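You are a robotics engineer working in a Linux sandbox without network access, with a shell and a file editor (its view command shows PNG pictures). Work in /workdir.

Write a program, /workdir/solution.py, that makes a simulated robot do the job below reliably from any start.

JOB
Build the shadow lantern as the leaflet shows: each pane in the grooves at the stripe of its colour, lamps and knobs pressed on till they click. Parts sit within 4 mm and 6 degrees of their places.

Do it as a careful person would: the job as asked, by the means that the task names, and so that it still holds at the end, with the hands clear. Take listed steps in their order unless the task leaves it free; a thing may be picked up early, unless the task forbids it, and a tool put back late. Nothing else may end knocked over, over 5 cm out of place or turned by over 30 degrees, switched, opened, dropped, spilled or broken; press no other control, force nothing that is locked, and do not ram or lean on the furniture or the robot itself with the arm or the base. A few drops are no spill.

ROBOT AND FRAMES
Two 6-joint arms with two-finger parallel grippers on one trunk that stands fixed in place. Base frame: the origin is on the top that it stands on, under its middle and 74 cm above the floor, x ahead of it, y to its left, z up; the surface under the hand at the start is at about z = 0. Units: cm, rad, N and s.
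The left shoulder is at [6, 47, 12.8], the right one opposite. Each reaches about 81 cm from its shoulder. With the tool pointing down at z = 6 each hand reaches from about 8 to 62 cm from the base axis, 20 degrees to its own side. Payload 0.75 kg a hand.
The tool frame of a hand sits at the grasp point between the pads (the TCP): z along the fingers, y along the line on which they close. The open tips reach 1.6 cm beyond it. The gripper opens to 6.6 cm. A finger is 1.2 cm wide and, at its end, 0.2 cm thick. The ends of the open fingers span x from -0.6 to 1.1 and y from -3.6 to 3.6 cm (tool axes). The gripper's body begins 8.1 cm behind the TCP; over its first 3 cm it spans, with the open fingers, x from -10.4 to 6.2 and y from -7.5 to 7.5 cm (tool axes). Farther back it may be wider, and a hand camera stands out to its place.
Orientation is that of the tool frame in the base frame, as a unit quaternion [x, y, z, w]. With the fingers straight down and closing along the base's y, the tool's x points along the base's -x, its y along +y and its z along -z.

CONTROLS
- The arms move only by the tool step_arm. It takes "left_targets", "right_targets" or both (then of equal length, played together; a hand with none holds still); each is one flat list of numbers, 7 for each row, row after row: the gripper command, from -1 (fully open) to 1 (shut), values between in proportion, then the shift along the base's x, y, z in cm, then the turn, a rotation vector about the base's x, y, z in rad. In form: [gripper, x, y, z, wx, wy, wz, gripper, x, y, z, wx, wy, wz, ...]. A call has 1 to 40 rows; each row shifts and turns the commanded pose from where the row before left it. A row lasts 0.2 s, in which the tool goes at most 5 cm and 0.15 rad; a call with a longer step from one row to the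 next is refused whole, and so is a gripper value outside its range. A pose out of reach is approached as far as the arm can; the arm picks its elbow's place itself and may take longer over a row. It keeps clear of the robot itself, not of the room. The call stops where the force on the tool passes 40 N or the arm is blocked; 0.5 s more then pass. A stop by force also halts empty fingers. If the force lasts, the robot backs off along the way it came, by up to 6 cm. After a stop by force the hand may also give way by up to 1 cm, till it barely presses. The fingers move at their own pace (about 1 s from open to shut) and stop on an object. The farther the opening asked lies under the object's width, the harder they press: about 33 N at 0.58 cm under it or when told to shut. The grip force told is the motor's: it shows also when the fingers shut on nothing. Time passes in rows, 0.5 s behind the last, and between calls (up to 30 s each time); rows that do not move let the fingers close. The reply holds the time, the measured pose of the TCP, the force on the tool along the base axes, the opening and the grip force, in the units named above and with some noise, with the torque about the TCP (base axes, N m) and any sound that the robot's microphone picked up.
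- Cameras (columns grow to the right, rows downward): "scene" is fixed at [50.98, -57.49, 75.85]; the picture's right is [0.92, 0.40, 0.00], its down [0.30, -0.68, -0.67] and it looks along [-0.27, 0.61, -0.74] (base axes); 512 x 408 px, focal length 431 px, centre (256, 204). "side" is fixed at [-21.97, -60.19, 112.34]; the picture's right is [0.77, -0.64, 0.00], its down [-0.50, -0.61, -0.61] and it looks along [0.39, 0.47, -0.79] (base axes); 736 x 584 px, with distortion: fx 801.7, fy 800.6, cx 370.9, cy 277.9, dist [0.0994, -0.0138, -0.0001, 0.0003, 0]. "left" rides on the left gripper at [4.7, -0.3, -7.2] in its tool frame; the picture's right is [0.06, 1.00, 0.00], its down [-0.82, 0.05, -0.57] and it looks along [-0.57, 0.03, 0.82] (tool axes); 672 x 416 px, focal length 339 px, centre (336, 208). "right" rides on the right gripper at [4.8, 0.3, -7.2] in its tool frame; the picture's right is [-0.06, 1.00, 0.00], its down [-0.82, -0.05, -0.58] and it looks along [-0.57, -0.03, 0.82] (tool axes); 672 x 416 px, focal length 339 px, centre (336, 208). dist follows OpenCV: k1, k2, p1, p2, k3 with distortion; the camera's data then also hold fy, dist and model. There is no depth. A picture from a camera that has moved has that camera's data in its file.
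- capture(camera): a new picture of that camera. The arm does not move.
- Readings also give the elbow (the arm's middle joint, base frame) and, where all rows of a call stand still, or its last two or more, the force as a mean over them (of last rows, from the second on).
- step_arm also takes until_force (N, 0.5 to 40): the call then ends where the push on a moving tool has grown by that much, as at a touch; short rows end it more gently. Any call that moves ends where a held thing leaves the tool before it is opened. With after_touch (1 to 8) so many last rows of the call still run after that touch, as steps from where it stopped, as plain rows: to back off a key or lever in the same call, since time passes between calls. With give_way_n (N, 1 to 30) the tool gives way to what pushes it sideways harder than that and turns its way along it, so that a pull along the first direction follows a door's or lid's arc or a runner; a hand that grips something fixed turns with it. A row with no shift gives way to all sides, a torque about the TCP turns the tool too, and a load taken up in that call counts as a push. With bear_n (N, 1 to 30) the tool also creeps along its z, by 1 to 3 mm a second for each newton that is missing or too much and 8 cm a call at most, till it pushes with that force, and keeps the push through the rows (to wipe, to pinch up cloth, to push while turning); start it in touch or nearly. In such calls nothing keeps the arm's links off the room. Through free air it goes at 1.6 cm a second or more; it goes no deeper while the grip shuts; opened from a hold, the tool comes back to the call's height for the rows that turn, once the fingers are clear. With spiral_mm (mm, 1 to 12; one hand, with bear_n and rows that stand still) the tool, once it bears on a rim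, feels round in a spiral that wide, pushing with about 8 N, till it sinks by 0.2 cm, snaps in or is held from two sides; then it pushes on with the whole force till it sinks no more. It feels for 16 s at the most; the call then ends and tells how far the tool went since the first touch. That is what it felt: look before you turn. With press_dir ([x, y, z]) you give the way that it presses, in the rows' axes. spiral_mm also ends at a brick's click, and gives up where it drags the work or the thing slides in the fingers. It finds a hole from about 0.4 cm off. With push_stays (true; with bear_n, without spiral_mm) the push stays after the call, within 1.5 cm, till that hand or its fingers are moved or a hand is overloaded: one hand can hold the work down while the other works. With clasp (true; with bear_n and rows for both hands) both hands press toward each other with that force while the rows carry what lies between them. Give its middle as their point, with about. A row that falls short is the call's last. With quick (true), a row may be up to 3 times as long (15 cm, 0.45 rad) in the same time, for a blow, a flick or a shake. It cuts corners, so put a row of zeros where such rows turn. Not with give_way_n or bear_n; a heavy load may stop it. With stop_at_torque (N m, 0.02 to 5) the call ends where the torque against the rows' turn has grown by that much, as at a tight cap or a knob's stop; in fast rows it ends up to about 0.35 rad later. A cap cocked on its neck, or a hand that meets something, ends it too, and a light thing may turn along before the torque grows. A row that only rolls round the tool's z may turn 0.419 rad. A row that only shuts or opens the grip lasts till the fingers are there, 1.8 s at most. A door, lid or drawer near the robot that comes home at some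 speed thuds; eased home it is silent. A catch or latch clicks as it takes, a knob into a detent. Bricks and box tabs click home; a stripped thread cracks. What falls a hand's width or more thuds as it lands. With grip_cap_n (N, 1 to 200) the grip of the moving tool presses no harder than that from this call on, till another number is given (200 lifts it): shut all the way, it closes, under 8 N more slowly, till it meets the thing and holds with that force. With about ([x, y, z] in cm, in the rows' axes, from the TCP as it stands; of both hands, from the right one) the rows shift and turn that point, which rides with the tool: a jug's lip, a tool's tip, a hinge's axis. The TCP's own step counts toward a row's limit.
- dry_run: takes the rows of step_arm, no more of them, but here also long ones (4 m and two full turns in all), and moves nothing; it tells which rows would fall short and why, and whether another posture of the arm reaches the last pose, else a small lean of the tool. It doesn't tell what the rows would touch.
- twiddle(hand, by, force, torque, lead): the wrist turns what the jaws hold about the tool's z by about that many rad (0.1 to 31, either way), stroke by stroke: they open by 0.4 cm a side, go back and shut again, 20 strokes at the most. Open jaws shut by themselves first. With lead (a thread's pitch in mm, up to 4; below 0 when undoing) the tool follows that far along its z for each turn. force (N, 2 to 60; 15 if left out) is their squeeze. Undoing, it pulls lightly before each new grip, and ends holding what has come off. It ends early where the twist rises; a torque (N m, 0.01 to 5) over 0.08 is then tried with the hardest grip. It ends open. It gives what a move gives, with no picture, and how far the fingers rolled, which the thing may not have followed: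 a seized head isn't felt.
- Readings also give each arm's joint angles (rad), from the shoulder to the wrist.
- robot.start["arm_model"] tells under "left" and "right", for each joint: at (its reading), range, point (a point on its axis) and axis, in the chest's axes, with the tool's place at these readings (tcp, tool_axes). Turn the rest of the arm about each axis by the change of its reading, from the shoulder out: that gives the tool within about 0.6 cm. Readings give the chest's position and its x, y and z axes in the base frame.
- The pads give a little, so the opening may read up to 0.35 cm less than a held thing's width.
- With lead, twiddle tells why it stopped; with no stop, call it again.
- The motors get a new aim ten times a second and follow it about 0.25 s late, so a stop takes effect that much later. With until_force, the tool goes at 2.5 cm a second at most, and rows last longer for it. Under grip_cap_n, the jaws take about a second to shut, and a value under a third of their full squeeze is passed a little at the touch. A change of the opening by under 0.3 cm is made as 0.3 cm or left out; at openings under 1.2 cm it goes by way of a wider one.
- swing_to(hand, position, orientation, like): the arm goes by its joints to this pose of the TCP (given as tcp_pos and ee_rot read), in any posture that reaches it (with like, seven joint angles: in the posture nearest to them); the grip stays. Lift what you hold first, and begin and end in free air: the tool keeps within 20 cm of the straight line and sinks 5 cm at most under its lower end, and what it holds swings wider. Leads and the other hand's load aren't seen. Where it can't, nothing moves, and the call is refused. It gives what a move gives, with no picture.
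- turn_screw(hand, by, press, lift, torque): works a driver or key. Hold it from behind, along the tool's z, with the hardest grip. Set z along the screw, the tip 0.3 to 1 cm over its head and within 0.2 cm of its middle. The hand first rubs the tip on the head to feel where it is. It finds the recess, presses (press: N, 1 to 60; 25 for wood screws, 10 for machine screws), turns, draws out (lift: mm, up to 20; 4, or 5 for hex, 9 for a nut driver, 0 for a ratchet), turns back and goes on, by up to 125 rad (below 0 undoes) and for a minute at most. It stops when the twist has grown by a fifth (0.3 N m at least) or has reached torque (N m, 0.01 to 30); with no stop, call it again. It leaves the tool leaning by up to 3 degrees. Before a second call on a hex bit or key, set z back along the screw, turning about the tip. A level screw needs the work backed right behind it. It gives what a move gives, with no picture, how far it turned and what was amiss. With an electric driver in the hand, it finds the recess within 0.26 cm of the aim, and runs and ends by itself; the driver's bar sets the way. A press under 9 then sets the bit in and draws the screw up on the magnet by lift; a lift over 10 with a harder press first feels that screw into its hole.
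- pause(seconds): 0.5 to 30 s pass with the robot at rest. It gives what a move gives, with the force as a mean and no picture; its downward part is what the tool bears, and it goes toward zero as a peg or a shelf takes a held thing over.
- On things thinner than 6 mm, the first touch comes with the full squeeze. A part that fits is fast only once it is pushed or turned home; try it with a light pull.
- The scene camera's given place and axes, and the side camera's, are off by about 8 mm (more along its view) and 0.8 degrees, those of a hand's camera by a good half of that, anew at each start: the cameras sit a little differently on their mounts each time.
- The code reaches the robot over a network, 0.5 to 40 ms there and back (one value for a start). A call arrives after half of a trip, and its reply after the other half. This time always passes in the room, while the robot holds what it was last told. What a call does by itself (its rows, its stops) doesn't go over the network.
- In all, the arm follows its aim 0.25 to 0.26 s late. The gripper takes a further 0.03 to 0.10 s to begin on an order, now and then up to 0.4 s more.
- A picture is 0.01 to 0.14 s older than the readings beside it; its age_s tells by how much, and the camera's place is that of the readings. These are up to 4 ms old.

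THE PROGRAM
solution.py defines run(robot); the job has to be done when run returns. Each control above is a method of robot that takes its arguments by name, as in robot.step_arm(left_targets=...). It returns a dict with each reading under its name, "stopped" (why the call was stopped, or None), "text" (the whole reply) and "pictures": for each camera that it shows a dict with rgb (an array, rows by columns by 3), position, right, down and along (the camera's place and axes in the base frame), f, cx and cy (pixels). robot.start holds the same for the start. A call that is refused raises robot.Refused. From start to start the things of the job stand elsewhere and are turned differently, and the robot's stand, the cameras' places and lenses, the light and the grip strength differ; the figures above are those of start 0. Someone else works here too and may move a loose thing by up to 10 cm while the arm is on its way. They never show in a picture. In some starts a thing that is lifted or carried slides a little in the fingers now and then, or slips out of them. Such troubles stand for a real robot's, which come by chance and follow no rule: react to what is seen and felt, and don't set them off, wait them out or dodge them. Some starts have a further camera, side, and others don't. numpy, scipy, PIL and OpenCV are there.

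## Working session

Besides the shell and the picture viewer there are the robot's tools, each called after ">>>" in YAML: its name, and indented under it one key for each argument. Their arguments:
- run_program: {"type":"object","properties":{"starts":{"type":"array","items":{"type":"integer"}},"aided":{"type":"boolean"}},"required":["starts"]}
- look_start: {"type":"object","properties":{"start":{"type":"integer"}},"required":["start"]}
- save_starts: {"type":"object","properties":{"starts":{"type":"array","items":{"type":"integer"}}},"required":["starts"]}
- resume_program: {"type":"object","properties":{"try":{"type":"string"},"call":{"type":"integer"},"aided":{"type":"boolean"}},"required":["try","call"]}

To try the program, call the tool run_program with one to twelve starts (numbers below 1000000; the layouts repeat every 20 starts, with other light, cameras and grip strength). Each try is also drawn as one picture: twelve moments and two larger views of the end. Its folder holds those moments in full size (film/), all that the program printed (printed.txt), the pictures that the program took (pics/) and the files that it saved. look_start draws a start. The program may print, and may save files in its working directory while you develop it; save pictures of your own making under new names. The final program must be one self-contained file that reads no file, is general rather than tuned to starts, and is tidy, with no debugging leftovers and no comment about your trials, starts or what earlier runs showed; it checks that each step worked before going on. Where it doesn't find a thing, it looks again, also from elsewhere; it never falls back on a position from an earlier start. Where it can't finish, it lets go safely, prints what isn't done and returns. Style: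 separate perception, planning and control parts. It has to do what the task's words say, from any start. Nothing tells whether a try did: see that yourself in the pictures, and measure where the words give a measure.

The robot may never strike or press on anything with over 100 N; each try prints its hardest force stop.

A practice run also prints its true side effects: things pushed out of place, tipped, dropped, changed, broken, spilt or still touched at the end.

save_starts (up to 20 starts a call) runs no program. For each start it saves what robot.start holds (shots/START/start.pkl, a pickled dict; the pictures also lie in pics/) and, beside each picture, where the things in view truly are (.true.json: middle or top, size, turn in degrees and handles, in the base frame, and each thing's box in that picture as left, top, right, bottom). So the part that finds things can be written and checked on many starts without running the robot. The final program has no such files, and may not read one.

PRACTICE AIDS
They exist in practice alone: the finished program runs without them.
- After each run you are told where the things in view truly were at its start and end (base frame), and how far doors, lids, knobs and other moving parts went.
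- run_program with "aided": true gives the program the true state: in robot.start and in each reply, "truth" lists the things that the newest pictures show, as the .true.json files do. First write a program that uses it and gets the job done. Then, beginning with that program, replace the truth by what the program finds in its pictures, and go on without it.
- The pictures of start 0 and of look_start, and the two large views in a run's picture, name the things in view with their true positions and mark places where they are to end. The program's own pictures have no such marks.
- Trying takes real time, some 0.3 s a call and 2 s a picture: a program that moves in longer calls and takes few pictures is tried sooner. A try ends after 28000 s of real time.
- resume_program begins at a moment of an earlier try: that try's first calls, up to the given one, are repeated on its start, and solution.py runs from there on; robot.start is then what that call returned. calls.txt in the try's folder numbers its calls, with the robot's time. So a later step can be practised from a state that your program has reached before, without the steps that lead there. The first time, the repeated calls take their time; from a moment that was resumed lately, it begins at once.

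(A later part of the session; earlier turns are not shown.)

View /workdir/v/a.png

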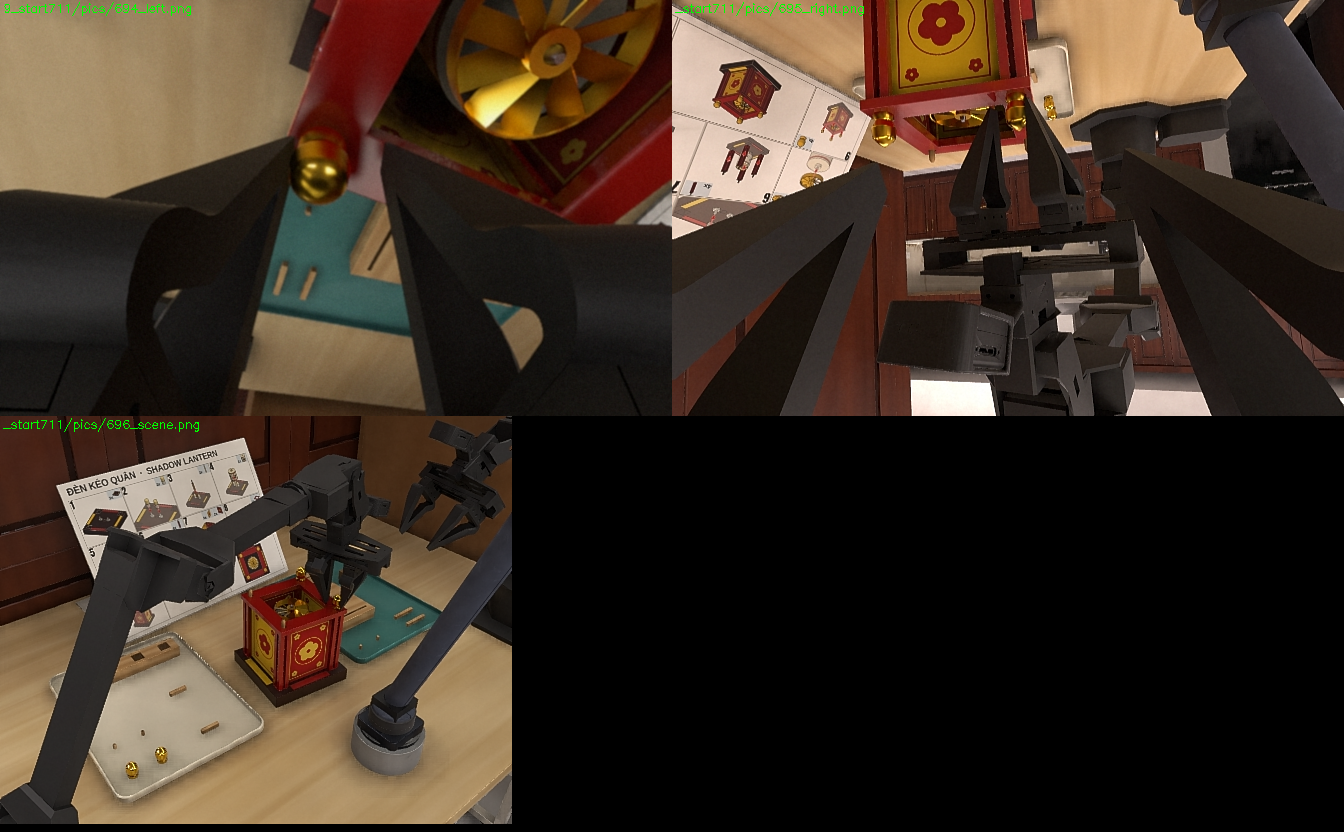

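>>> resume_program:
  try: "038_start711"
  call: 641
  aided: true

```text
start 711: the program ran to its end; ended at 1301 s after 3 calls; force stops 0; side effects: lan knob3 is still touched; picture: runs/040_start711/film.png
truly, at the start (base frame, cm): lantern base middle [22.1, -0.6, 1.9], turned -98.0 degrees; bamboo spindle middle [36.3, -30.2, 7.2], turned -92.0 degrees; picture drum middle [27.3, -29.9, 3.9], turned -92.0 degrees; vane wheel middle [18.3, -28.7, 1.7], turned -92.0 degrees; lantern post middle [39.4, 29.5, 8.2], turned -92.0 degrees; lantern post middle [39.1, 24.5, 8.2], turned -92.0 degrees; lantern post middle [38.9, 19.5, 8.2], turned -92.0 degrees; lantern post middle [38.7, 14.5, 8.2], turned -92.0 degrees; red lantern pane middle [24.5, -18.4, 6.1], turned -92.0 degrees; yellow lantern pane middle [29.5, -18.5, 6.1], turned -92.0 degrees; red lantern pane middle [34.5, -18.6, 6.1], turned -92.0 degrees; yellow lantern pane middle [39.5, -18.8, 6.1], turned -92.0 degrees; lantern top frame middle [23.8, 18.0, 1.6], turned -92.0 degrees; little lamp middle [17.7, -14.2, 1.8], turned -92.0 degrees; little lamp middle [17.6, -18.7, 1.8], turned -92.0 degrees; gold knob middle [18.4, 31.4, 1.7], turned -92.0 degrees
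truly, at the end (base frame, cm): lantern base middle [22.1, -0.6, 1.9], turned -98.0 degrees; bamboo spindle middle [22.1, -0.6, 7.1], turned -46.0 degrees; picture drum middle [22.1, -0.6, 8.5], turned -49.0 degrees; vane wheel middle [22.1, -0.6, 12.5], turned -109.0 degrees; lantern post middle [26.3, -5.9, 9.6], turned 172.0 degrees; lantern post middle [17.9, 5.1, 8.1], turned 172.0 degrees; lantern post middle [27.6, 3.8, 8.1], turned -98.0 degrees; lantern post middle [16.5, -4.7, 9.7], turned -98.0 degrees; red lantern pane middle [26.9, -1.1, 9.0], turned -98.0 degrees; yellow lantern pane middle [22.7, 4.4, 7.8], turned -8.0 degrees; red lantern pane middle [17.2, 0.2, 9.2], turned -98.0 degrees; yellow lantern pane middle [21.4, -5.3, 9.3], turned 172.0 degrees; lantern top frame middle [22.0, -0.4, 15.3], turned -97.0 degrees; gold knob middle [18.3, 31.4, 1.7], turned -93.0 degrees; gold knob middle [18.1, 26.9, 1.7], turned -93.0 degrees; gold knob middle [16.4, -4.6, 17.1], turned -131.0 degrees
e': 'gold knob', 'centre': [18.1, 26.9, 1.7], 'size': [1.7, 1.7, 2.5], 'yaw': -93.0, 'tilt': 0, 'foot_top_z': [0.4, 2.9]}
    {'name': 'gold knob', 'centre': [16.4, -4.6, 17.1], 'size': [1.7, 1.7, 2.5], 'yaw': -131.0, 'tilt': 1, 'foot_top_z': [15.8, 18.3]}
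after {'stopped': None, 'taken': ''}
   text: taken
    {'name': 'lantern base', 'centre': [22.1, -0.6, 1.9], 'size': [14.0, 14.0, 3.8], 'yaw': -98.0, 'tilt': 0, 'foot_top_z': [0.0, 3.8]}
    {'name': 'bamboo spindle', 'centre': [22.1, -0.6, 7.1], 'size': [1.2, 1.2, 12.9], 'yaw': -46.0, 'tilt': 0, 'foot_top_z': [0.6, 13.5]}
    {'name': 'picture drum', 'centre': [22.1, -0.6, 8.5], 'size': [5.8, 5.8, 7.0], 'yaw': -49.0, 'tilt': 0, 'foot_top_z': [5.0, 12.0]}
    {'name': 'vane wheel', 'centre': [22.1, -0.6, 12.5], 'size': [5.6, 5.3, 1.0], 'yaw': -109.0, 'tilt': 0, 'foot_top_z': [12.0, 13.0]}
    {'name': 'lantern post', 'centre': [26.3, -5.9, 9.6], 'size': [1.8, 1.8, 14.9], 'yaw': 172.0, 'tilt': 1, 'foot_top_z': [2.1, 17.0]}
    {'name': 'lantern post', 'centre': [17.9, 5.1, 8.1], 'size': [1.8, 1.8, 14.9], 'yaw': 172.0, 'tilt': 1, 'foot_top_z': [0.6, 15.5]}
    {'name': 'lantern post', 'centre': [27.6, 3.8, 8.1], 'size': [1.8, 1.8, 14.9], 'yaw': -98.0, 'tilt': 1, 'foot_top_z': [0.6, 15.6]}
    {'name': 'lantern post', 'centre': [16.5, -4.7, 9.7], 'size': [1.8, 1.8, 14.9], 'yaw': -98.0, 'tilt': 1, 'foot_top_z': [2.2, 17.1]}
    {'name': 'red lantern pane', 'centre': [26.9, -1.1, 9.0], 'size': [8.7, 0.3, 10.7], 'yaw': -98.0, 'tilt': 2, 'foot_top_z': [3.5, 14.6]}
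    {'name': 'yellow lantern pane', 'centre': [22.7, 4.4, 7.8], 'size': [8.7, 0.3, 10.7], 'yaw': -8.0, 'tilt': 1, 'foot_top_z': [2.4, 13.1]}
    {'name': 'red lantern pane', 'centre': [17.2, 0.2, 9.2], 'size': [8.7, 0.3, 10.7], 'yaw': -98.0, 'tilt': 2, 'foot_top_z': [3.7, 14.7]}
    {'name': 'yellow lantern pane', 'centre': [21.4, -5.3, 9.3], 'size': [8.7, 0.3, 10.7], 'yaw': 172.0, 'tilt': 1, 'foot_top_z': [3.9, 14.7]}
    {'name': 'lantern top frame', 'centre': [22.0, -0.4, 15.3], 'size': [12.2, 12.2, 0.8], 'yaw': -97.0, 'tilt': 1, 'foot_top_z': [14.7, 15.8]}
    {'name': 'gold knob', 'centre': [18.3, 31.4, 1.7], 'size': [1.7, 1.7, 2.5], 'yaw': -93.0, 'tilt': 0, 'foot_top_z': [0.4, 2.9]}
    {'name': 'gold knob', 'centre': [18.1, 26.9, 1.7], 'size': [1.7, 1.7, 2.5], 'yaw': -93.0, 'tilt': 0, 'foot_top_z': [0.4, 2.9]}
    {'name': 'gold knob', 'centre': [16.4, -4.6, 17.1], 'size': [1.7, 1.7, 2.5], 'yaw': -131.0, 'tilt': 1, 'foot_top_z': [15.8, 18.3]}
```

```bash
cd /workdir && cat src/h_planning.py src/j_survey.py
```

```text
# ======================================================================================
# Planning: free space, routes, viewpoints and grasps
# ======================================================================================

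PINCH = np.array([0.35, 0, 1.0])  # the middle of the pads in the tool's frame
ROOM = 1.6                        # the gap kept on the way
HUBS = ((25, 22, 28, 0.9), (30, 35, 27, 0.4), (24, 8, 33, 1.1), (22, 25, 38, 0.9))  # x, y, z, azimuth, left arm
TRUNK = Solid(list(itertools.product((-5.5, 5.5), (-5.5, 5.5), (0, 12))))
MAST = Solid([(x + lean, y, z) for x, y in itertools.product((-3.5, 3.5), repeat=2)
              for lean, z in ((0, 12), (-19, 70))])
TURRETS = [Solid(list(itertools.product((x - 5, x + 5), (y - 5, y + 5), (0, 16)))) for x, y, _ in SHOULDERS.values()]
CABINET = Solid(list(itertools.product((12.5, 90), (-100, -56.5), (0, 90))))  # past the table's right end
UNSEEN = Solid(list(itertools.product((8, 50), (-48, 42), (0, 16))))


def table_solid(level):
    return Solid(list(itertools.product((-60, 120), (-120, 120), (-20, level))))


def leaflet_solid(foot):
    """The leaflet leans back from just behind the parts."""
    return Solid([(foot + x, y, z) for y in (-45, 45) for x, z in ((0, 0), (14.4, 32), (30, 32), (30, 0))])


def finger_hull(gap):
    return Hull.joined([shape.hull.at(upright(y=side * gap / 2)) for side, shape in FINGERS.items()])


class Space:
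    """The room that one arm has among the things and the other arm, as they are now."""

    def __init__(self, scene, arm, without=(), alone=False):
        self.arm, other = arm, scene.other(arm)
        standing = [thing for thing in scene.things if not thing.held and thing not in without]
        level = np.clip(min([TRAY] + [thing.hull().low[:, 2].min() + 0.05 for thing in without]), 0, TRAY)
        furniture = [table_solid(level), leaflet_solid(scene.depth + 2), TRUNK, MAST, *TURRETS, CABINET]
        furniture += [UNSEEN] * (not scene.surveyed)
        self.fixed = Hull.joined([Hull.of(furniture)] + [thing.hull() for thing in standing])
        self.hand = self._loaded(scene, arm)
        self.other = None if alone else self._body(other, self._loaded(scene, other), other.q)

    @staticmethod
    def _loaded(scene, arm):
        load = [part.kind.shape.hull.at(part.on_parent) for part in scene.on(arm)]
        return Hull.joined([finger_hull(arm.gap), PALM.hull] + load)

    @staticmethod
    def _body(arm, hand, q):
        chain = arm.chain(q)
        return Hull.joined([hand.at(composed(chain)), FOREARM.hull.at(composed(chain[:8])),
                            ELBOW.hull.at(composed(chain[:6]))])

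    def clearance(self, q, hand=None, limit=ROOM):
        body = self._body(self.arm, hand or self.hand, q)
        gap = body.distance(self.fixed, limit)
        return gap if self.other is None else min(gap, body.distance(self.other, limit + 2) - 2)

    def _detours(self, q):
        T = self.arm.pose(q)
        inward = unit((SHOULDERS[self.arm.hand] - T[:3, 3]) * (1, 1, 0))
        steps = ((4, 0), (9, 0), (15, 3), (4, 8), (12, 12), (20, 16))
        return [self.arm.joints_for(shifted(T, rise * UP + back * inward)) for rise, back in steps]

    def _waypoints(self, start, goal):
        """Batches of postures to pass through: first drawn back from both ends, then ever more scattered."""
        side, chance = np.sign(SHOULDERS[self.arm.hand][1]), np.random.default_rng(0)
        hubs = [rigid(tool_turn(-side * azimuth, 0.4), (x, side * y, z)) for x, y, z, azimuth in HUBS]
        yield self._detours(start) + self._detours(goal) + [self.arm.joints_for(T) for T in hubs] + self.arm.trail[-8:]
        yield [end + (side * swing, 0, -lift, 0, 0, 0) for end in (start, goal)
               for swing in (0, 0.25, 0.5, 0.75) for lift in (0.2, 0.45, 0.7)]
        for scale in (0.1, 0.2):
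            yield [end + scale * chance.normal((0, -0.5, -0.5, 0, 0, 0)) for end in (start, goal) for _ in range(16)]

    def route(self, goal):
        """Postures that lead to the goal with room to spare, by the cheapest way that proves free, if any."""
        nodes = [self.arm.q, goal]
        ends = [(self.arm.pose(q)[:3, 3], self.clearance(q)) for q in nodes]

        def roomy(q):
            tool = self.arm.pose(q)[:3, 3]
            return self.clearance(q) > min(ROOM, *(gap + 0.2 * np.linalg.norm(tool - end) for end, gap in ends)) - 0.1

        @lru_cache(None)
        def length(i, j):
            return stride(self.arm.hand, nodes[i], nodes[j])

        @lru_cache(None)
        def free(i, j):
            count = int(length(i, j) / 1.2) + 1
            coarse_first = sorted(range(1, count), key=lambda k: -(k & -k))
            return all(roomy(nodes[i] + (nodes[j] - nodes[i]) * k / count) for k in coarse_first)

        for batch in self._waypoints(*nodes):
            nodes += [q for q in batch if q is not None and within_range(q) and roomy(q)]
            queue, reached = [(0.0, 0.0, (0,))], set()
            while queue:
                _, cost, way = heapq.heappop(queue)
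                if way[-1] in reached or len(way) > 1 and not free(*way[-2:]):
                    continue
                if way[-1] == 1:
                    return [nodes[k] for k in way[1:]]
                reached.add(way[-1])
                for k in set(range(len(nodes))) - reached:
                    further = cost + 4 + length(way[-1], k)
                    heapq.heappush(queue, (further + length(k, 1), further, way + (k,)))
        return None


def stride(hand, a, b):
    """How far the tool goes between two postures, with a turn counted at the hand's length."""
    step = twist_between(forward(hand, a), forward(hand, b))
    return max(np.linalg.norm(step[:3]), 28 * np.linalg.norm(step[3:]), 25 * np.abs(b - a).max())


def bearing(arm, point):
    x, y, _ = point - SHOULDERS[arm.hand]
    return np.arctan2(y, x)


def viewpoint(arm, target, swing, tilt, distance):
    """The posture that shows the target over the fingertips; swing and tilt are in degrees."""
    R = tool_turn(bearing(arm, target) + swing * DEG, tilt * DEG)
    eye = target - distance * R @ rot_y(-22 * DEG) @ UP
    return arm.joints_for(rigid(R, eye - R @ arm.mount.T[:3, 3]))


@dataclass
class Plan:
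    arm: Arm
    part: Thing
    turn: float       # about the part's axis: the side from which it is taken
    pinch: np.ndarray  # the pads' middle and the tool's axes, in the part's frame so turned
    seat: np.ndarray   # on the base, turned to suit the arm
    lift: float        # how far the part must rise to come free
    cost: float
    origin: np.ndarray = None  # the part's pose when it was taken
    views: list = field(default_factory=list)  # the other arm's postures from which it has been measured
    clicked: bool = False

    @property
    def grip(self):
        """The part's pose in the tool's frame, as planned."""
        return rigid(None, PINCH) @ inverse(self.pinch)

    @property
    def askew(self):
        """Whether the held part has slid or swung far between the pads."""
        return (np.abs(twist_between(rigid(None, PINCH), self.part.pose.T)) > (0.45, 0.6, 0.45, 0.1, 0.1, 0.1)).any()

    @property
    def fulfilled(self):
        """Whether the part is on the base and has clicked, or else sits where it should."""
        return self.part.mounted and (self.clicked if self.part.kind.press else self.part.sits_right)

    def grasp(self):
        return self.part.T @ upright(yaw=self.turn) @ inverse(self.grip)


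def backed(T, distance):
    """A tool pose drawn back and up."""
    return shifted(T, distance * unit(UP - 1.5 * T[:3, 2]))


def effort(space, fingers, poses):
    """How awkward these tool poses are: near things, near the end of the reach, or with a twisted wrist."""
    cost = 0
    for T in poses:
        q = space.arm.joints_for(T)
        if q is None:
            return np.inf
        tight, roomy = fingers.at(T).distance(space.fixed, 1.3), space.clearance(q, PALM.hull, 2.2)
        if tight < 0.1 or roomy < 0.7:
            return np.inf
        cost = max(cost, 1.5 * (1.3 - tight) ** 2 + (2.2 - roomy) ** 2 + 6 * max(0, 1 - q[2]) ** 2
                   + 6 * max(0, 0.6 - q[4]) ** 2 + 0.4 * q[3] ** 2 + 0.05 * q[5] ** 2)
    return cost


def plans_for(scene, arm, parts, seat, retreat):
    """The grasps of one arm that serve both where a part is and at the seat; a retreat makes them shallower."""
    kind = parts[0].kind
    turns = np.arange(0, 6.28, kind.period or 20 * DEG)
    spaces = {part: Space(scene, arm, [part], alone=True) for part in parts}
    wide, narrow = finger_hull(kind.opening), finger_hull(kind.release)
    for (rank, (x, y, z, azimuth)), tilt in itertools.product(enumerate(kind.pinches), range(0, 61, 5)):
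        pinch = rigid(tool_turn(azimuth, tilt * DEG), (x, y, z)) @ upright(z=-retreat)
        holds = [upright(yaw=turn) @ pinch @ rigid(None, -PINCH) for turn in turns]
        placing = [effort(spaces[parts[0]], narrow, [shifted(T, kind.clear * UP), T, backed(T, 2), backed(T, 5)])
                   for T in scene.base.T @ seat @ holds]
        for part in parts if np.isfinite(min(placing)) else ():
            lift = kind.clear if part.mounted else kind.lift
            taking = [effort(spaces[part], wide, [T, backed(T, 3), backed(T, 6), shifted(T, lift * UP)])
                      for T in part.T @ holds]
            cost = min(placing) + min(taking) + (tilt / 45) ** 2 + 0.05 * rank + 0.7 * (arm.hand != kind.hand)
            if np.isfinite(cost):
                turned_seat = seat @ upright(yaw=turns[np.argmin(placing)])
                yield Plan(arm, part, turns[np.argmin(taking)], pinch, turned_seat, lift, cost)


def plan_move(scene, parts, seat):
    for retreat in (0, 0.25, 0.45):
        plans = [plan for arm in scene.arms.values() for plan in plans_for(scene, arm, parts, seat, retreat)]
        if plans:
            return min(plans, key=lambda plan: plan.cost)
    raise Setback(f"no grasp of the {parts[0].kind.name} suits its seat")


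def hosts_of(scene, kind, seat):
    """The seated parts that guide a part to its seat."""
    return [thing for thing in scene.on(scene.base)
            if thing.kind is kind.host and np.linalg.norm((thing.on_parent - seat)[:2, 3]) < kind.span + 1.5]


def mouth(scene, plan, rise=0.0):
    """The part's pose so far over the place where it begins to go in; on the way in it follows its hosts' lean."""
    kind = plan.part.kind
    T, hosts = shifted(plan.seat, (kind.entry + min(rise, 0)) * UP), hosts_of(scene, kind, plan.seat)
    if hosts:
        level = T[2, 3] + kind.tip
        guides = np.array([apply(host.on_parent, (level - host.on_parent[2, 3]) * UP) for host in hosts]) @ (1, 1j, 0)
        nominal = np.array([host.seat for host in hosts]) @ (1, 1j, 0)
        twist = np.angle(np.vdot(nominal - nominal.mean(), guides) + 1e-6)
        T = rigid(rot_z(twist) @ T[:3, :3], (guides.mean().real, guides.mean().imag, T[2, 3]))
    return shifted(scene.base.T @ T, max(rise, 0) * UP)


def misgiving(scene, plan, information=None):
    """How unsure it is where a held part is against its seat, in cm, now or after some new information."""
    chain = plan.part.chain({plan.arm: plan.arm.stance()})
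    cov = scene.belief.cov if information is None else scene.belief.informed(information)
    motions = [plan.part.kind.gauge[:5] @ scene.belief.sensitivity(host.chain(), chain)
               for host in hosts_of(scene, plan.part.kind, plan.seat) or [scene.base]]
    return np.sqrt(np.mean([np.trace(motion @ cov @ motion.T) for motion in motions]))


def ranked_views(scene, plan, subjects):
    """Postures of the other arm, each with the misgiving that its camera would leave; the best first."""
    observer, kind, belief = scene.other(plan.arm), plan.part.kind, scene.belief
    space, target = Space(scene, observer), apply(plan.part.T, kind.tip * UP)
    views = []
    for swing, tilt, distance in itertools.product(range(-90, 91, 18), (10, 30, 48), (17, 24)):
        postures = (viewpoint(observer, target, swing, tilt, distance + kind.span / 2 + more) for more in (0, 3))
        q = next((q for q in postures if q is not None and space.clearance(q) >= ROOM), None)
        if q is None:
            continue
        shot = scene.imagine(observer, q)
        scene.stage([shot], subjects)
        information = np.zeros_like(belief.cov)
        for contour in contours_of([shot], gap=7):
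            link = belief.sensitivity(shot.chain, contour.item.chain)
            information += link.T @ contour.evidence(np.full(len(contour), 0.8))[0] @ link
        views.append((misgiving(scene, plan, information), q))
    return sorted(views, key=lambda view: view[0])


# ======================================================================================
# Control 2: looking around
# ======================================================================================

# Viewpoints as (swing, tilt, distance); the swing is outward for positive values.
BASE_VIEWS = [(0, 5, 34), (50, 22, 37), (-35, 8, 34), (80, 5, 33), (0, 25, 38), (25, 12, 35)]
TRAY_VIEWS = {  # each with its target
    "right": [((20, -24, 2), 20, 5, 32), ((16, -32, 2), 30, 0, 32), ((30, -32, 2), -45, 10, 33),
              ((35, -22, 4), 45, 10, 32), ((26, -22, 2), -50, 10, 33)],
    "left": [((22, 26, 2), 0, 5, 32), ((16, 32, 2), 30, 0, 32), ((18, 24, 2), -60, 0, 35),
             ((24, 16, 2), 45, 10, 33), ((37, 20, 4), 45, 15, 34), ((34, 18, 3), -30, 10, 33)]}
CLOSE_VIEWS = [(25, 15, 27), (-25, 15, 27), (0, 30, 32), (50, 30, 32)]
REST_VIEWS = [(0, 28, 43), (20, 25, 43), (0, 20, 45), (40, 20, 45)]
PARKED = np.array([0.3, -0.7, 2.0, 0, 1.3, 0])
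STANDS = (PANE_RACK, POST_RACK, SPINDLE_BLOCK)
LOOSE = {DRUM: 1, FRAME: 1, WHEEL: 1, LAMP: 2, KNOB: 4}


class Surveyor:
    """Moves the cameras about to find the base and the parts."""

    def __init__(self, robot):
        self.scene = Scene(robot)
        arms = list(self.scene.arms.values())
        self.drives = {arm: Drive(robot, arm, arms) for arm in arms}

    def try_going(self, arm, q):
        """Takes an arm to a posture if there is a free way; says whether there was one."""
        path = Space(self.scene, arm).route(q)
        if path and np.abs(q - arm.q).max() > 0.01:
            arm.trail += [arm.q, *path[:-1]]
            self.drives[arm].follow(path)
        if not path: print("  no way", arm.hand, arm.q, q)  # DBG
        return bool(path)

    def go(self, arm, q):
        if not self.try_going(arm, q):
            raise Setback(f"the {arm.hand} arm has no free way")

    def face(self, arm, target, views):
        """Brings the camera to the first of these viewpoints that is free; says whether there was one."""
        space, outward = Space(self.scene, arm), -np.sign(SHOULDERS[arm.hand][1])
        for swing, tilt, distance in views:
            q = viewpoint(arm, np.array(target, float), outward * swing, tilt, distance)
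            if q is not None and space.clearance(q) >= ROOM and self.try_going(arm, q):
                return True
        return False

    def site(self):
        base = self.scene.base
        return base.middle if base else np.append(np.mean(AREAS["base"], 1), DECK)

    def rest(self, arm):
        """Draws an arm back to its own side, from where it overlooks the base."""
        if not self.face(arm, self.site(), REST_VIEWS):
            raise Setback(f"the {arm.hand} arm cannot draw back")

    def park(self, arm):
        """Draws an arm so far out that the other one can work on its side."""
        self.go(arm, PARKED * (np.sign(-SHOULDERS[arm.hand][1]), 1, 1, 1, 1, 1))

    def sight(self, arms, thing):
        """Looks for a thing, with what it stands on or bears, about where it was; gives the sighting."""
        scene, root = self.scene, thing.parent or thing
        group = [root] + scene.on(root)
        scene.belief.loosen(root.pose, spread(0.15, 0.03, 0.2, 0.6))
        for member in group[1:] if root is not scene.base else ():
            scene.belief.loosen(member.pose, spread(0.03, 0.02, 0.4, 0.4))
        method = partial(search_with_jumps, {thing.pose: SLIP, root.pose: SHOVE})
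        found = scene.study([scene.photograph(arm) for arm in arms], group, method)
        print("  spot", *[arm.hand for arm in arms], thing.kind.name, [np.round(v, 2).tolist() for v in found.values()], thing.middle)  # DBG
        if thing is root:
            return pooled(found.values())
        sighting = found.pop(thing)
        borne_out = convincing(found.values()) if root is scene.base else not refuting(found.values())
        return sighting if borne_out else (0.0, 0)

    def inspect(self, arms, thing, *sightings):
        """Looks for a thing at its known place from one side after another, till all sightings together are sure."""
        bar = (CLEAR, 55) if thing.loose else (SEEN, 30)
        for arm, view in itertools.product(arms, CLOSE_VIEWS):
            if not convincing(sightings, *bar) and self.face(arm, thing.middle, [view]):
                sightings += (self.sight([arm], thing),)
        return convincing(sightings, *bar)

    def nearer_first(self, thing):
        return sorted(self.drives, key=lambda arm: np.linalg.norm(thing.middle - SHOULDERS[arm.hand]))

    def overlook(self, arm, places):
        """Shots of these places from high up, each from two sides."""
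        return [self.scene.photograph(arm) for swing, tilt in ((25, 8), (-25, 18)) for place in places
                if self.face(arm, place, [(swing, tilt, 35), (0, tilt + 10, 40), (2 * swing, 0, 33)])]

    def seek(self, thing, arms):
        """Searches ever wider around its last place for a thing that is no longer there."""
        scene, place = self.scene, thing.middle * (1, 1, 0)
        scene.surveyed = False
        try:
            for reach, arm in itertools.product((12, 20), arms):
                way = reach * heading(bearing(arm, place))
                shots = self.overlook(arm, [place + share * way for share in (-0.6, 0, 0.6)])
                found = any(scene.relocate(thing, double, shots + self.overlook(arm, [double.middle]))
                            for double in scene.guesses(thing, shots, reach)[:3])
                self.rest(arm)
                if found:
                    return True
            return False
        finally:
            scene.surveyed = True

    def calibrate(self, arm):
        """Learns the arm's errors from the base and the fingers as its camera sees them."""
        scene, sightings, method = self.scene, 0, partial(search_from, arm.mount, MOUNT_DEPTHS)
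        for view in BASE_VIEWS:
            if sightings < 3 and self.face(arm, self.site(), [view]):
                shots = [scene.photograph(arm)]
                found = scene.study(shots, [arm], method)  # DBG
                print(arm.hand, "fingers", np.round(found[arm], 2), twist_between(arm.nominal_mount, arm.mount.T))  # DBG
                if found[arm][0] >= SEEN:  # ALT if scene.study(shots, [arm], method)[arm][0] >= SEEN:
                    method = Fit
                if scene.base is None:
                    sightings += scene.find_base(shots) is not None
                else:
                    found = scene.study(shots, [scene.base], search)[scene.base]
                    print(arm.hand, "base", np.round(found, 2))  # DBG
                    sightings += found[0] >= SEEN
        if sightings < 2:
            raise Setback(f"the {arm.hand} camera does not find the base")

    def missing(self, arm):
        kinds = [thing.kind for thing in self.scene.things]
        lacking = {kind: count - kinds.count(kind) for kind, count in {**dict.fromkeys(STANDS, 1), **LOOSE}.items()}
        return {kind: count for kind, count in lacking.items() if kind.hand == arm.hand and count > 0}

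    def scan(self, arm):
        """Looks over the arm's side, again from elsewhere while something is missing."""
        scene, shots, area = self.scene, [], AREAS[arm.hand]
        for turn in (0, 30, -25):
            if not self.missing(arm):
                break
            shots = shots[-6:] + [scene.photograph(arm) for target, swing, tilt, distance in TRAY_VIEWS[arm.hand]
                                  if self.face(arm, target, [(swing + turn, tilt, distance), (turn, 5, distance + 2)])]
            for kind, count in self.missing(arm).items():
                if kind in STANDS:
                    scene.find_stand(kind, shots, area)
                else:
                    scene.find(kind, shots, scene.before_leaflet(area), count)

    def survey(self):
        scene = self.scene
        for hand in ("right", "left"):
            arm = scene.arms[hand]
            self.rest(scene.other(arm))
            self.calibrate(arm)
            self.scan(arm)
        scene.surveyed = True
```

```bash
cd /workdir && cat src/g_scene.py src/f_arm.py
```

```text
# ======================================================================================
# Perception 4: the scene, and finding things in it
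# ======================================================================================

AREAS = {"base": ((10, 42), (-14, 10)), "right": ((7, 52), (-48, -6)), "left": ((7, 52), (-2, 44))}
STRIPES = np.array(list(itertools.product((-6.18, 6.18), np.linspace(-3, 3, 7), [DECK + 0.12])))
PANE_MARGINS = np.array(list(itertools.product((-0.26, 0.26), (-1.3, -0.7, 0, 0.7, 1.3), (8.4, 8.8, 9.2))))
SLIDE = np.array([0.3, 0.02, 0.4, 0.004, 0.06, 0.004])  # how far a part may slide between the pads
SHOVE = spread(0.5, 0.05, 0.3, 2.5)                     # how far a touch may move what stands free
SLIP = spread(0.4, 0.4, 2.5, 2.5)                       # how far a part may sit beside its slot or seat
ROUGH = spread(0.5, 0.06, 0.3, 2)                       # how well a sweep places what stands as the kit comes
BASE_DOUBT = spread(1.0, 0.06, 0.3, 4)                  # the same before the arms' errors are known
SWINGS = np.outer(np.linspace(-0.8, 0.8, 9), np.eye(6)[4])
LEANS = np.array([np.r_[0, 0, 0, 0.18 * ring * heading(2 * np.pi * k / (5 * ring or 1))]
                  for ring in range(4) for k in range(5 * ring or 1)])
SEEN = 0.55   # the share of a thing's edges that must be found where it is expected
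CLEAR = 0.63  # and where it is searched for


def pooled(sightings):
    """Joins sightings, each a share of found edge points and their count, into one."""
    shares, counts = np.reshape(list(sightings), (-1, 2)).T
    return shares @ counts / max(counts.sum(), 1), counts.sum()


def convincing(sightings, least_share=SEEN, least_points=30):
    share, points = pooled(sightings)
    return points >= least_points and share >= least_share


def refuting(sightings):
    share, points = pooled(sightings)
    return points >= 60 and share < SEEN - 0.1


class Thing:
    """Something that stands on the table, sits on another thing or is held by an arm."""

    def __init__(self, kind):
        self.kind, self.parent, self.pose, self.offset = kind, None, None, None

    @property
    def held(self):
        return isinstance(self.parent, Arm)

    @property
    def mounted(self):
        return isinstance(self.parent, Thing) and self.parent.kind is BASE

    @property
    def loose(self):
        return self.parent is None and bool(self.kind.pinches)

    @property
    def unrest(self):
        """How far it may be from a guessed place after a move or a fall."""
        return spread(0.5, 0.5, 5, 4) if self.kind.pinches else spread(0.5, 0.2, 1, 3)

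    @property
    def seat(self):
        """The nearest place on the base that the leaflet gives for its kind."""
        seats = [seat[:3, 3] for step in LEAFLET for kind, seat in step if kind is self.kind]
        return min(seats, key=lambda seat: np.linalg.norm(seat - self.on_parent[:3, 3]))

    @property
    def sits_right(self):
        return np.linalg.norm(self.on_parent[:3, 3] - self.seat) < 0.35 and lean_of(self.on_parent) < 5 * DEG

    def chain(self, stances=None):
        if self.held:
            above = stances[self.parent] if stances else self.parent.chain()
        else:
            above = self.parent.chain(stances) if self.parent else ()
        return above + (self.pose, self.offset)

    @property
    def T(self):
        return composed(self.chain())

    @property
    def shape(self):
        if self.held and self.kind.soft:
            return self.kind.shape.squashed((self.parent.gap + PAD_GIVE) / self.kind.width)
        return self.kind.shape

    @property
    def on_parent(self):
        return self.pose.T @ self.offset.T

    @property
    def middle(self):
        corners = self.kind.shape.corners
        return apply(self.T, (corners.min(0) + corners.max(0)) / 2)

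    def hull(self):
        return self.kind.shape.hull.at(self.T)


class Scene:
    """All that is known of the arms and the things."""

    def __init__(self, robot):
        self.robot, self.belief = robot, Belief()
        self.arms = {hand: Arm(hand, self.belief, robot.start) for hand in SHOULDERS}
        self.things, self.base, self.surveyed, self.depth = [], None, False, 36

    def other(self, arm):
        return next(other for other in self.arms.values() if other is not arm)

    def on(self, parent):
        return [thing for thing in self.things if thing.parent is parent]

    def put(self, thing, T, deviations, parent=None, offset=np.eye(4)):
        """Enters a thing at an uncertain pose on its parent, followed by a fixed offset."""
        self.belief.drop(thing.pose)
        thing.parent, thing.pose, thing.offset = parent, self.belief.add(T, deviations), Pose(offset)
        if thing not in self.things:
            self.things.append(thing)
        return thing

    def forget(self, thing):
        for child in self.on(thing):
            self.forget(child)
        self.belief.drop(thing.pose)
        self.things.remove(thing)

    def photograph(self, arm):
        picture = self.robot.capture(camera=arm.hand)["pictures"][arm.hand]
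        arm.q = backward(arm.hand, camera_pose(picture) @ inverse(arm.nominal_mount))
        return self._shot(picture, arm, {each: each.stance() for each in self.arms.values()})

    def imagine(self, arm, q):
        """The shot, without a picture, that an arm would take in some posture."""
        other = self.other(arm)
        return self._shot(arm.lens, arm, {arm: arm.chain(q), other: other.stance()})

    def _shot(self, picture, arm, stances):
        shot = Shot(picture, stances[arm] + (arm.mount,))
        shot.arm, shot.stances = arm, stances
        shot.bodies = [item for each, chain in stances.items() for item in each.items(chain, each is arm)]
        return shot

    def stage(self, shots, subjects):
        """Fills the shots with all that is known; the subjects (things, or an arm for its fingers) are fitted."""
        for shot in shots:
            shot.items = shot.bodies + [Item(t.shape, t.chain(shot.stances), owner=t) for t in self.things]
            for item in shot.items:
                item.fitted = item.owner in subjects

    def study(self, shots, subjects, method=Fit):
        """Corrects the belief by the subjects that are seen. Gives each one's share of found edges and their count."""
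        subjects, found = list(subjects), {}
        while subjects:
            self.stage(shots, subjects)
            fit = method(self.belief, shots)
            found.update({subject: fit.share(subject) for subject in subjects})
            doubtful = [subject for subject in subjects if found[subject][1] and found[subject][0] < SEEN]
            if not doubtful:
                self.belief.accept(fit)
                break
            subjects.remove(min(doubtful, key=found.get))
        return found

    def regain(self, part, shots):
        """Looks for a part that may have swung far between the pads, or hangs askew over its seat; says if found."""
        memory = self.belief.remember()
        self.belief.loosen(part.pose, SLIDE if part.held else 1.5 * SLIP)
        self.stage(shots, [part])
        starts = SWINGS if part.held else [np.zeros(6), *LEANS + 0.7 * part.kind.entry * np.eye(6)[2]]
        fit = search_from(part.pose, starts, self.belief, shots)
        print("      regain", np.round(fit.share(part), 2), twist_between(memory[0][part.pose], part.pose.T))  # DBG
        found = convincing([fit.share(part)], SEEN + 0.15)
        if found:
            self.belief.accept(fit)
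        else:
            self.belief.recall(memory)
        return found

    def before_leaflet(self, area):
        """The part of an area that lies before the leaflet, whose pictures look much like the parts."""
        (near, far), across = area
        return (min(near, self.depth), min(far, self.depth + 1)), across

    def vacant(self, hull, allowed=0.3):
        return all(hull.distance(thing.hull(), 1) > -allowed for thing in self.things)

    def find(self, kind, shots, area, count=1, doubt=ROUGH, rest=None, least_points=25):
        """Looks for free things of a kind, as the kit comes or in another resting pose; enters the sure ones."""
        self.stage(shots, ())
        doubt = doubt * (1, 1, 1, 1, 1, bool(kind.period))
        rest, found = upright(z=kind.rest) if rest is None else rest, []
        pitch = 0.3 if np.ptp(kind.shape.corners, axis=0).max() < 4 else 0.45
        for x, y, yaw in sweep(shots, kind.shape, rest, kind.period, area, pitch):
            if len(found) < count and self.vacant(kind.shape.hull.at(upright(x, y, 0, yaw) @ rest)):
                thing = self.put(Thing(kind), upright(x, y, 0, yaw), doubt, None, rest)
                sighting = self.study(shots, [thing], search)[thing]
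                print("   ", kind.name, np.round([x, y], 1), np.round(sighting, 2))  # DBG
                if convincing([sighting], CLEAR, least_points):
                    found.append(thing)
                else:
                    self.forget(thing)
        return found

    @contextmanager
    def without(self, thing):
        """Takes a thing and all that is on it out of the scene for a while; nothing learnt meanwhile stays."""
        things, memory = self.things, self.belief.remember()
        self.things = [other for other in things if thing not in (other, other.parent)]
        yield
        for double in set(self.things) - set(things):
            self.forget(double)
        self.things = things
        self.belief.recall(memory)

    def guesses(self, thing, shots, reach):
        """Doubles of a thing that was moved or fell, at places near its last one; the likeliest first."""
        kind, load = thing.kind, [(part.shape, part.on_parent) for part in self.on(thing)]
        shape = Shape.joined([(thing.shape, np.eye(4))] + load)
        ways = [(upright(z=(kind.rest + TRAY / 2) / 2), 2 * np.pi if load else kind.period)]
        if kind.pinches and kind.width < shape.corners[:, 2].max():
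            ways.append((upright(z=TRAY / 2) @ kind.lying, 2 * np.pi))
        area, found = self.before_leaflet([(middle - reach, middle + reach) for middle in thing.middle[:2]]), {}
        for rest, period in ways:
            with self.without(thing):
                likeness = Kind(kind.name, shape, kind.hand, period, 0)
                found.update(self.study(shots, self.find(likeness, shots, area, 2, thing.unrest, rest, 12)))
        return sorted(found, key=found.get, reverse=True)

    def relocate(self, thing, double, shots):
        """Enters a thing at its double's place if the shots bear that out; says whether they do."""
        with self.without(thing):
            self.put(double, double.pose.T, thing.unrest, None, double.offset.T)
            sighting = self.study(shots, [double], search)[double]
        print("    relocate", thing.kind.name, np.round(sighting, 2), double.middle, round(np.degrees(lean_of(double.T))))  # DBG
        found = convincing([sighting], CLEAR, 40)
        if found:
            self.put(thing, double.pose.T, 0.6 * thing.unrest, None, double.offset.T)
        return found

    def find_stand(self, stand, shots, area):
        """Looks for a stand and enters it with the parts in its slots."""
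        holder = next(iter(self.find(stand.filled(), shots, area)), None)
        if holder:
            holder.kind = stand
            self.depth = max(self.depth, *(thing.hull().high[:, 0].max() for thing in (holder, self.base)))
            parts = [self.put(Thing(stand.kinds[0]), slot, spread(0.06, 0.04, 1, 1), holder) for slot in stand.slots]
            if len(stand.kinds) > 1:
                parts.sort(key=lambda part: self.yellowness(part, PANE_MARGINS, shots))
                print("      ", [round(self.yellowness(part, PANE_MARGINS, shots), 2) for part in parts])  # DBG
                for part in parts[len(parts) // 2:]:
                    part.kind = stand.kinds[1]
            found = self.study(shots, parts)  # ALT self.study(shots, parts)
            print("      ", [(p.kind.name, np.round(v, 2)) for p, v in found.items()])  # DBG
        return holder

    def find_base(self, shots):
        """Looks for the base and makes sure that its yellow stripes lie along its x."""
        self.base = base = next(iter(self.find(BASE, shots, AREAS["base"], doubt=BASE_DOUBT)), None)
        if base: print("    stripes", self.yellowness(base, STRIPES, shots), self.yellowness(base, STRIPES[:, [1, 0, 2]], shots))  # DBG
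        if base and self.yellowness(base, STRIPES, shots) < self.yellowness(base, STRIPES[:, [1, 0, 2]], shots):
            self.put(base, base.T @ upright(yaw=np.pi / 2), BASE_DOUBT)
            self.study(shots, [base])
        return base

    def yellowness(self, thing, points, shots):
        """How yellow rather than red a thing looks behind these points just off its surface."""
        self.stage(shots, ())
        values = []
        for shot in shots:
            shot.freeze()
            seen = apply(inverse(shot.T) @ thing.T, points)
            pixels = shot.pixels(seen)
            values += list((sample(shot.log, pixels[None])[0] @ (-1, 1, 0))[shot.inside(pixels) & ~shot.hidden(seen)])
        return np.median(values or [0])


# ======================================================================================
# Kinematics: the arm as its motors read it, and as it truly stands
# ======================================================================================

SHOULDERS = {"left": np.array([6, 47, 12.8]), "right": np.array([6, -47, 12.8])}
UPPER_ARM, LOWER_ARM, HAND = np.array([5.955, 0, 30]), 30.0, 19.97
# The swing stops short, so that the right arm can always fold back past the cabinet.
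JOINT_LOW = np.array([-2.9, -1.7, 0.5, -2.0, 0.25, -2.9])
JOINT_HIGH = np.array([1.78, 1.17, 2.8, 2.0, 2.1, 2.9])
LEEWAY = 0.14  # how far a move may go past the range that plans keep to
DOWN = np.diag([-1.0, 1.0, -1.0])
OPEN = 6.6
PAD_GIVE = 0.12  # how much narrower than a softly held thing the opening reads

# How far each link may truly lie from its nominal place, shoulder to tool: cm, then rad.
LINK_ERRORS = np.array([[0.4, 0.3, 0.12, 0.004, 0.01, 0.02], [0.1, 0.05, 0.05, 0.002, 0.02, 0.002],
                        [0.15, 0.05, 0.1, 0.002, 0.025, 0.002], [0.1, 0.05, 0.1, 0.002, 0.003, 0.05],
                        [0.03, 0.03, 0.03, 0.002, 0.035, 0.002], [0.03, 0.03, 0.03, 0.002, 0.002, 0.04],
                        [0.1, 0.05, 0.1, 0.004, 0.005, 0.002]])
WANDER = 0.15  # the share of these errors that is new after a travel of one radian
MOUNT_ERROR = np.array([0.4, 0.4, 0.6, 0.008, 0.008, 0.008])
MOUNT_DEPTHS = np.outer(np.linspace(-2.4, 2.4, 7), np.eye(6)[2])
READING_ERROR = np.array([0.02, 0.02, 0.02, 0.0006, 0.0006, 0.0006])
POSE_NOISE, JOINT_NOISE = np.repeat([0.01, 0.001], 3), 0.00055
MIRROR = {"left": np.array([-1, 1, 1, -1, 1, -1]), "right": np.ones(6)}


def links(hand, q):
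    return [rigid(None, SHOULDERS[hand]), rigid(rot_z(q[0])), rigid(rot_y(q[1]), rot_y(q[1]) @ UPPER_ARM),
            rigid(rot_y(q[2]), rot_y(q[2]) @ UP * LOWER_ARM), rigid(rot_z(q[3])), rigid(rot_y(q[4])),
            rigid(rot_z(q[5]), HAND * UP)]


def forward(hand, q):
    return np.linalg.multi_dot(links(hand, q))


def backward(hand, T):
    """The joint angles for a pose, with the elbow up; None where it is out of reach."""
    wrist = T[:3, 3] - HAND * T[:3, 2] - SHOULDERS[hand]
    upper, crook = np.linalg.norm(UPPER_ARM), np.arctan2(UPPER_ARM[0], UPPER_ARM[2])
    cosine = (wrist @ wrist - upper ** 2 - LOWER_ARM ** 2) / (2 * upper * LOWER_ARM)
    if abs(cosine) > 1:
        return None
    bend, swing = np.arccos(cosine), np.arctan2(wrist[1], wrist[0])
    pitch = (np.arctan2(np.hypot(*wrist[:2]), wrist[2]) - crook
             - np.arctan2(LOWER_ARM * np.sin(bend), upper + LOWER_ARM * cosine))
    M = (rot_z(swing) @ rot_y(pitch + bend + crook)).T @ T[:3, :3]
    return np.array([swing, pitch, bend + crook, np.arctan2(M[1, 2], M[0, 2]), np.arccos(np.clip(M[2, 2], -1, 1)),
                     np.arctan2(M[2, 1], -M[2, 0])])


def within_range(q, leeway=0.0):
    return (q > JOINT_LOW - leeway).all() and (q < JOINT_HIGH + leeway).all()


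def jacobian(hand, q, point):
    """The motion of a point on the tool (3 rows) and the tool's turn (3 rows) with each joint."""
    frames = list(itertools.accumulate(links(hand, q), np.matmul))
    axes = np.array([frame[:3, k] for frame, k in zip(frames, (2, 1, 1, 2, 1, 2))])
    return np.r_[np.cross(axes, point - np.array([frame[:3, 3] for frame in frames[:6]])).T, axes.T]


def read_pose(reply, hand):
    return rigid(Rotation.from_quat(reply[hand + "_ee_rot"]).as_matrix(), reply[hand + "_tcp_pos"])


def read_joints(reply, hand):
    """The joint angles that best suit both their own rounded readings and the tool's pose."""
    q = np.delete(reply[hand + "_joint angles"], 2) * MIRROR[hand]
    read, nominal = read_pose(reply, hand), forward(hand, q)
    miss = np.r_[read[:3, 3] - nominal[:3, 3], rotvec(read[:3, :3] @ nominal[:3, :3].T)] / POSE_NOISE
    slope = jacobian(hand, q, nominal[:3, 3]) / POSE_NOISE[:, None]
    return q + np.linalg.solve(slope.T @ slope + np.eye(6) / JOINT_NOISE ** 2, slope.T @ miss)


def camera_pose(picture):
    axes = np.array([picture["right"], picture["down"], picture["along"]]).T
    return rigid(Rotation.from_matrix(axes).as_matrix(), picture["position"])


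def tool_turn(azimuth, tilt):
    """The fingers lean from straight down toward the azimuth, with the camera behind them."""
    return rot_z(azimuth) @ rot_y(-tilt) @ DOWN


class Arm:
    """What is known of one arm: its readings, the errors of its links and its camera's mount."""

    def __init__(self, hand, belief, start):
        self.hand, self.belief = hand, belief
        self.errors = [belief.add(np.eye(4), deviations) for deviations in LINK_ERRORS]
        picture = start["pictures"][hand]
        self.lens = {key: picture[key] for key in ("f", "cx", "cy")}
        self.nominal_mount = inverse(read_pose(start, hand)) @ camera_pose(picture)
        self.mount = belief.add(self.nominal_mount, MOUNT_ERROR)
        self.jitters, self.noted, self.trail = [], None, []
        self.read(start)

    def read(self, reply):
        self.angles, self.q = reply[self.hand + "_joint angles"], read_joints(reply, self.hand)
        self.gap = reply[self.hand + "_finger_gap"]
        self.force = np.array(reply[self.hand + "_ft_force"])

    def chain(self, q=None):
        nominal = links(self.hand, self.q if q is None else q)
        return tuple(pose for link, error in zip(nominal, self.errors) for pose in (Pose(link), error))

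    def wander(self, travel):
        for error, deviations in zip(self.errors, LINK_ERRORS):
            self.belief.loosen(error, WANDER * np.sqrt(travel) * deviations)

    def stance(self):
        """The chain for the present readings, with their small error as an uncertain pose."""
        travel = np.abs(self.q - self.noted[0]).max() if self.noted else 0
        if not self.noted or travel > 0.0025:
            self.wander(travel)
            self.jitters.append(self.belief.add(np.eye(4), READING_ERROR))
            if len(self.jitters) > 6:
                self.belief.drop(self.jitters.pop(0))
            self.noted = self.q, self.chain() + (self.jitters[-1],)
        return self.noted[1]

    def pose(self, q=None):
        return composed(self.chain(q))

    def joints_for(self, T, leeway=0.0):
        """The readings at which the tool truly has this pose; None where it cannot."""
        nominal = shifted(T, 2 * unit(SHOULDERS[self.hand] - T[:3, 3]))
        for _ in range(3):
            q = backward(self.hand, nominal)
            if q is None:
                return None
            nominal = T @ inverse(self.pose(q)) @ nominal
        q = backward(self.hand, nominal)
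        return q if q is not None and within_range(q, leeway) else None

    def items(self, chain, own_view):
        fingers = [Item(shape, chain + (Pose(upright(y=side * self.gap / 2)),), False, 0.12, self)
                   for side, shape in FINGERS.items()]
        return fingers if own_view else fingers + [Item(PALM, chain, False, 0.3), Item(FOREARM, chain[:8], False, 0.3)]
```

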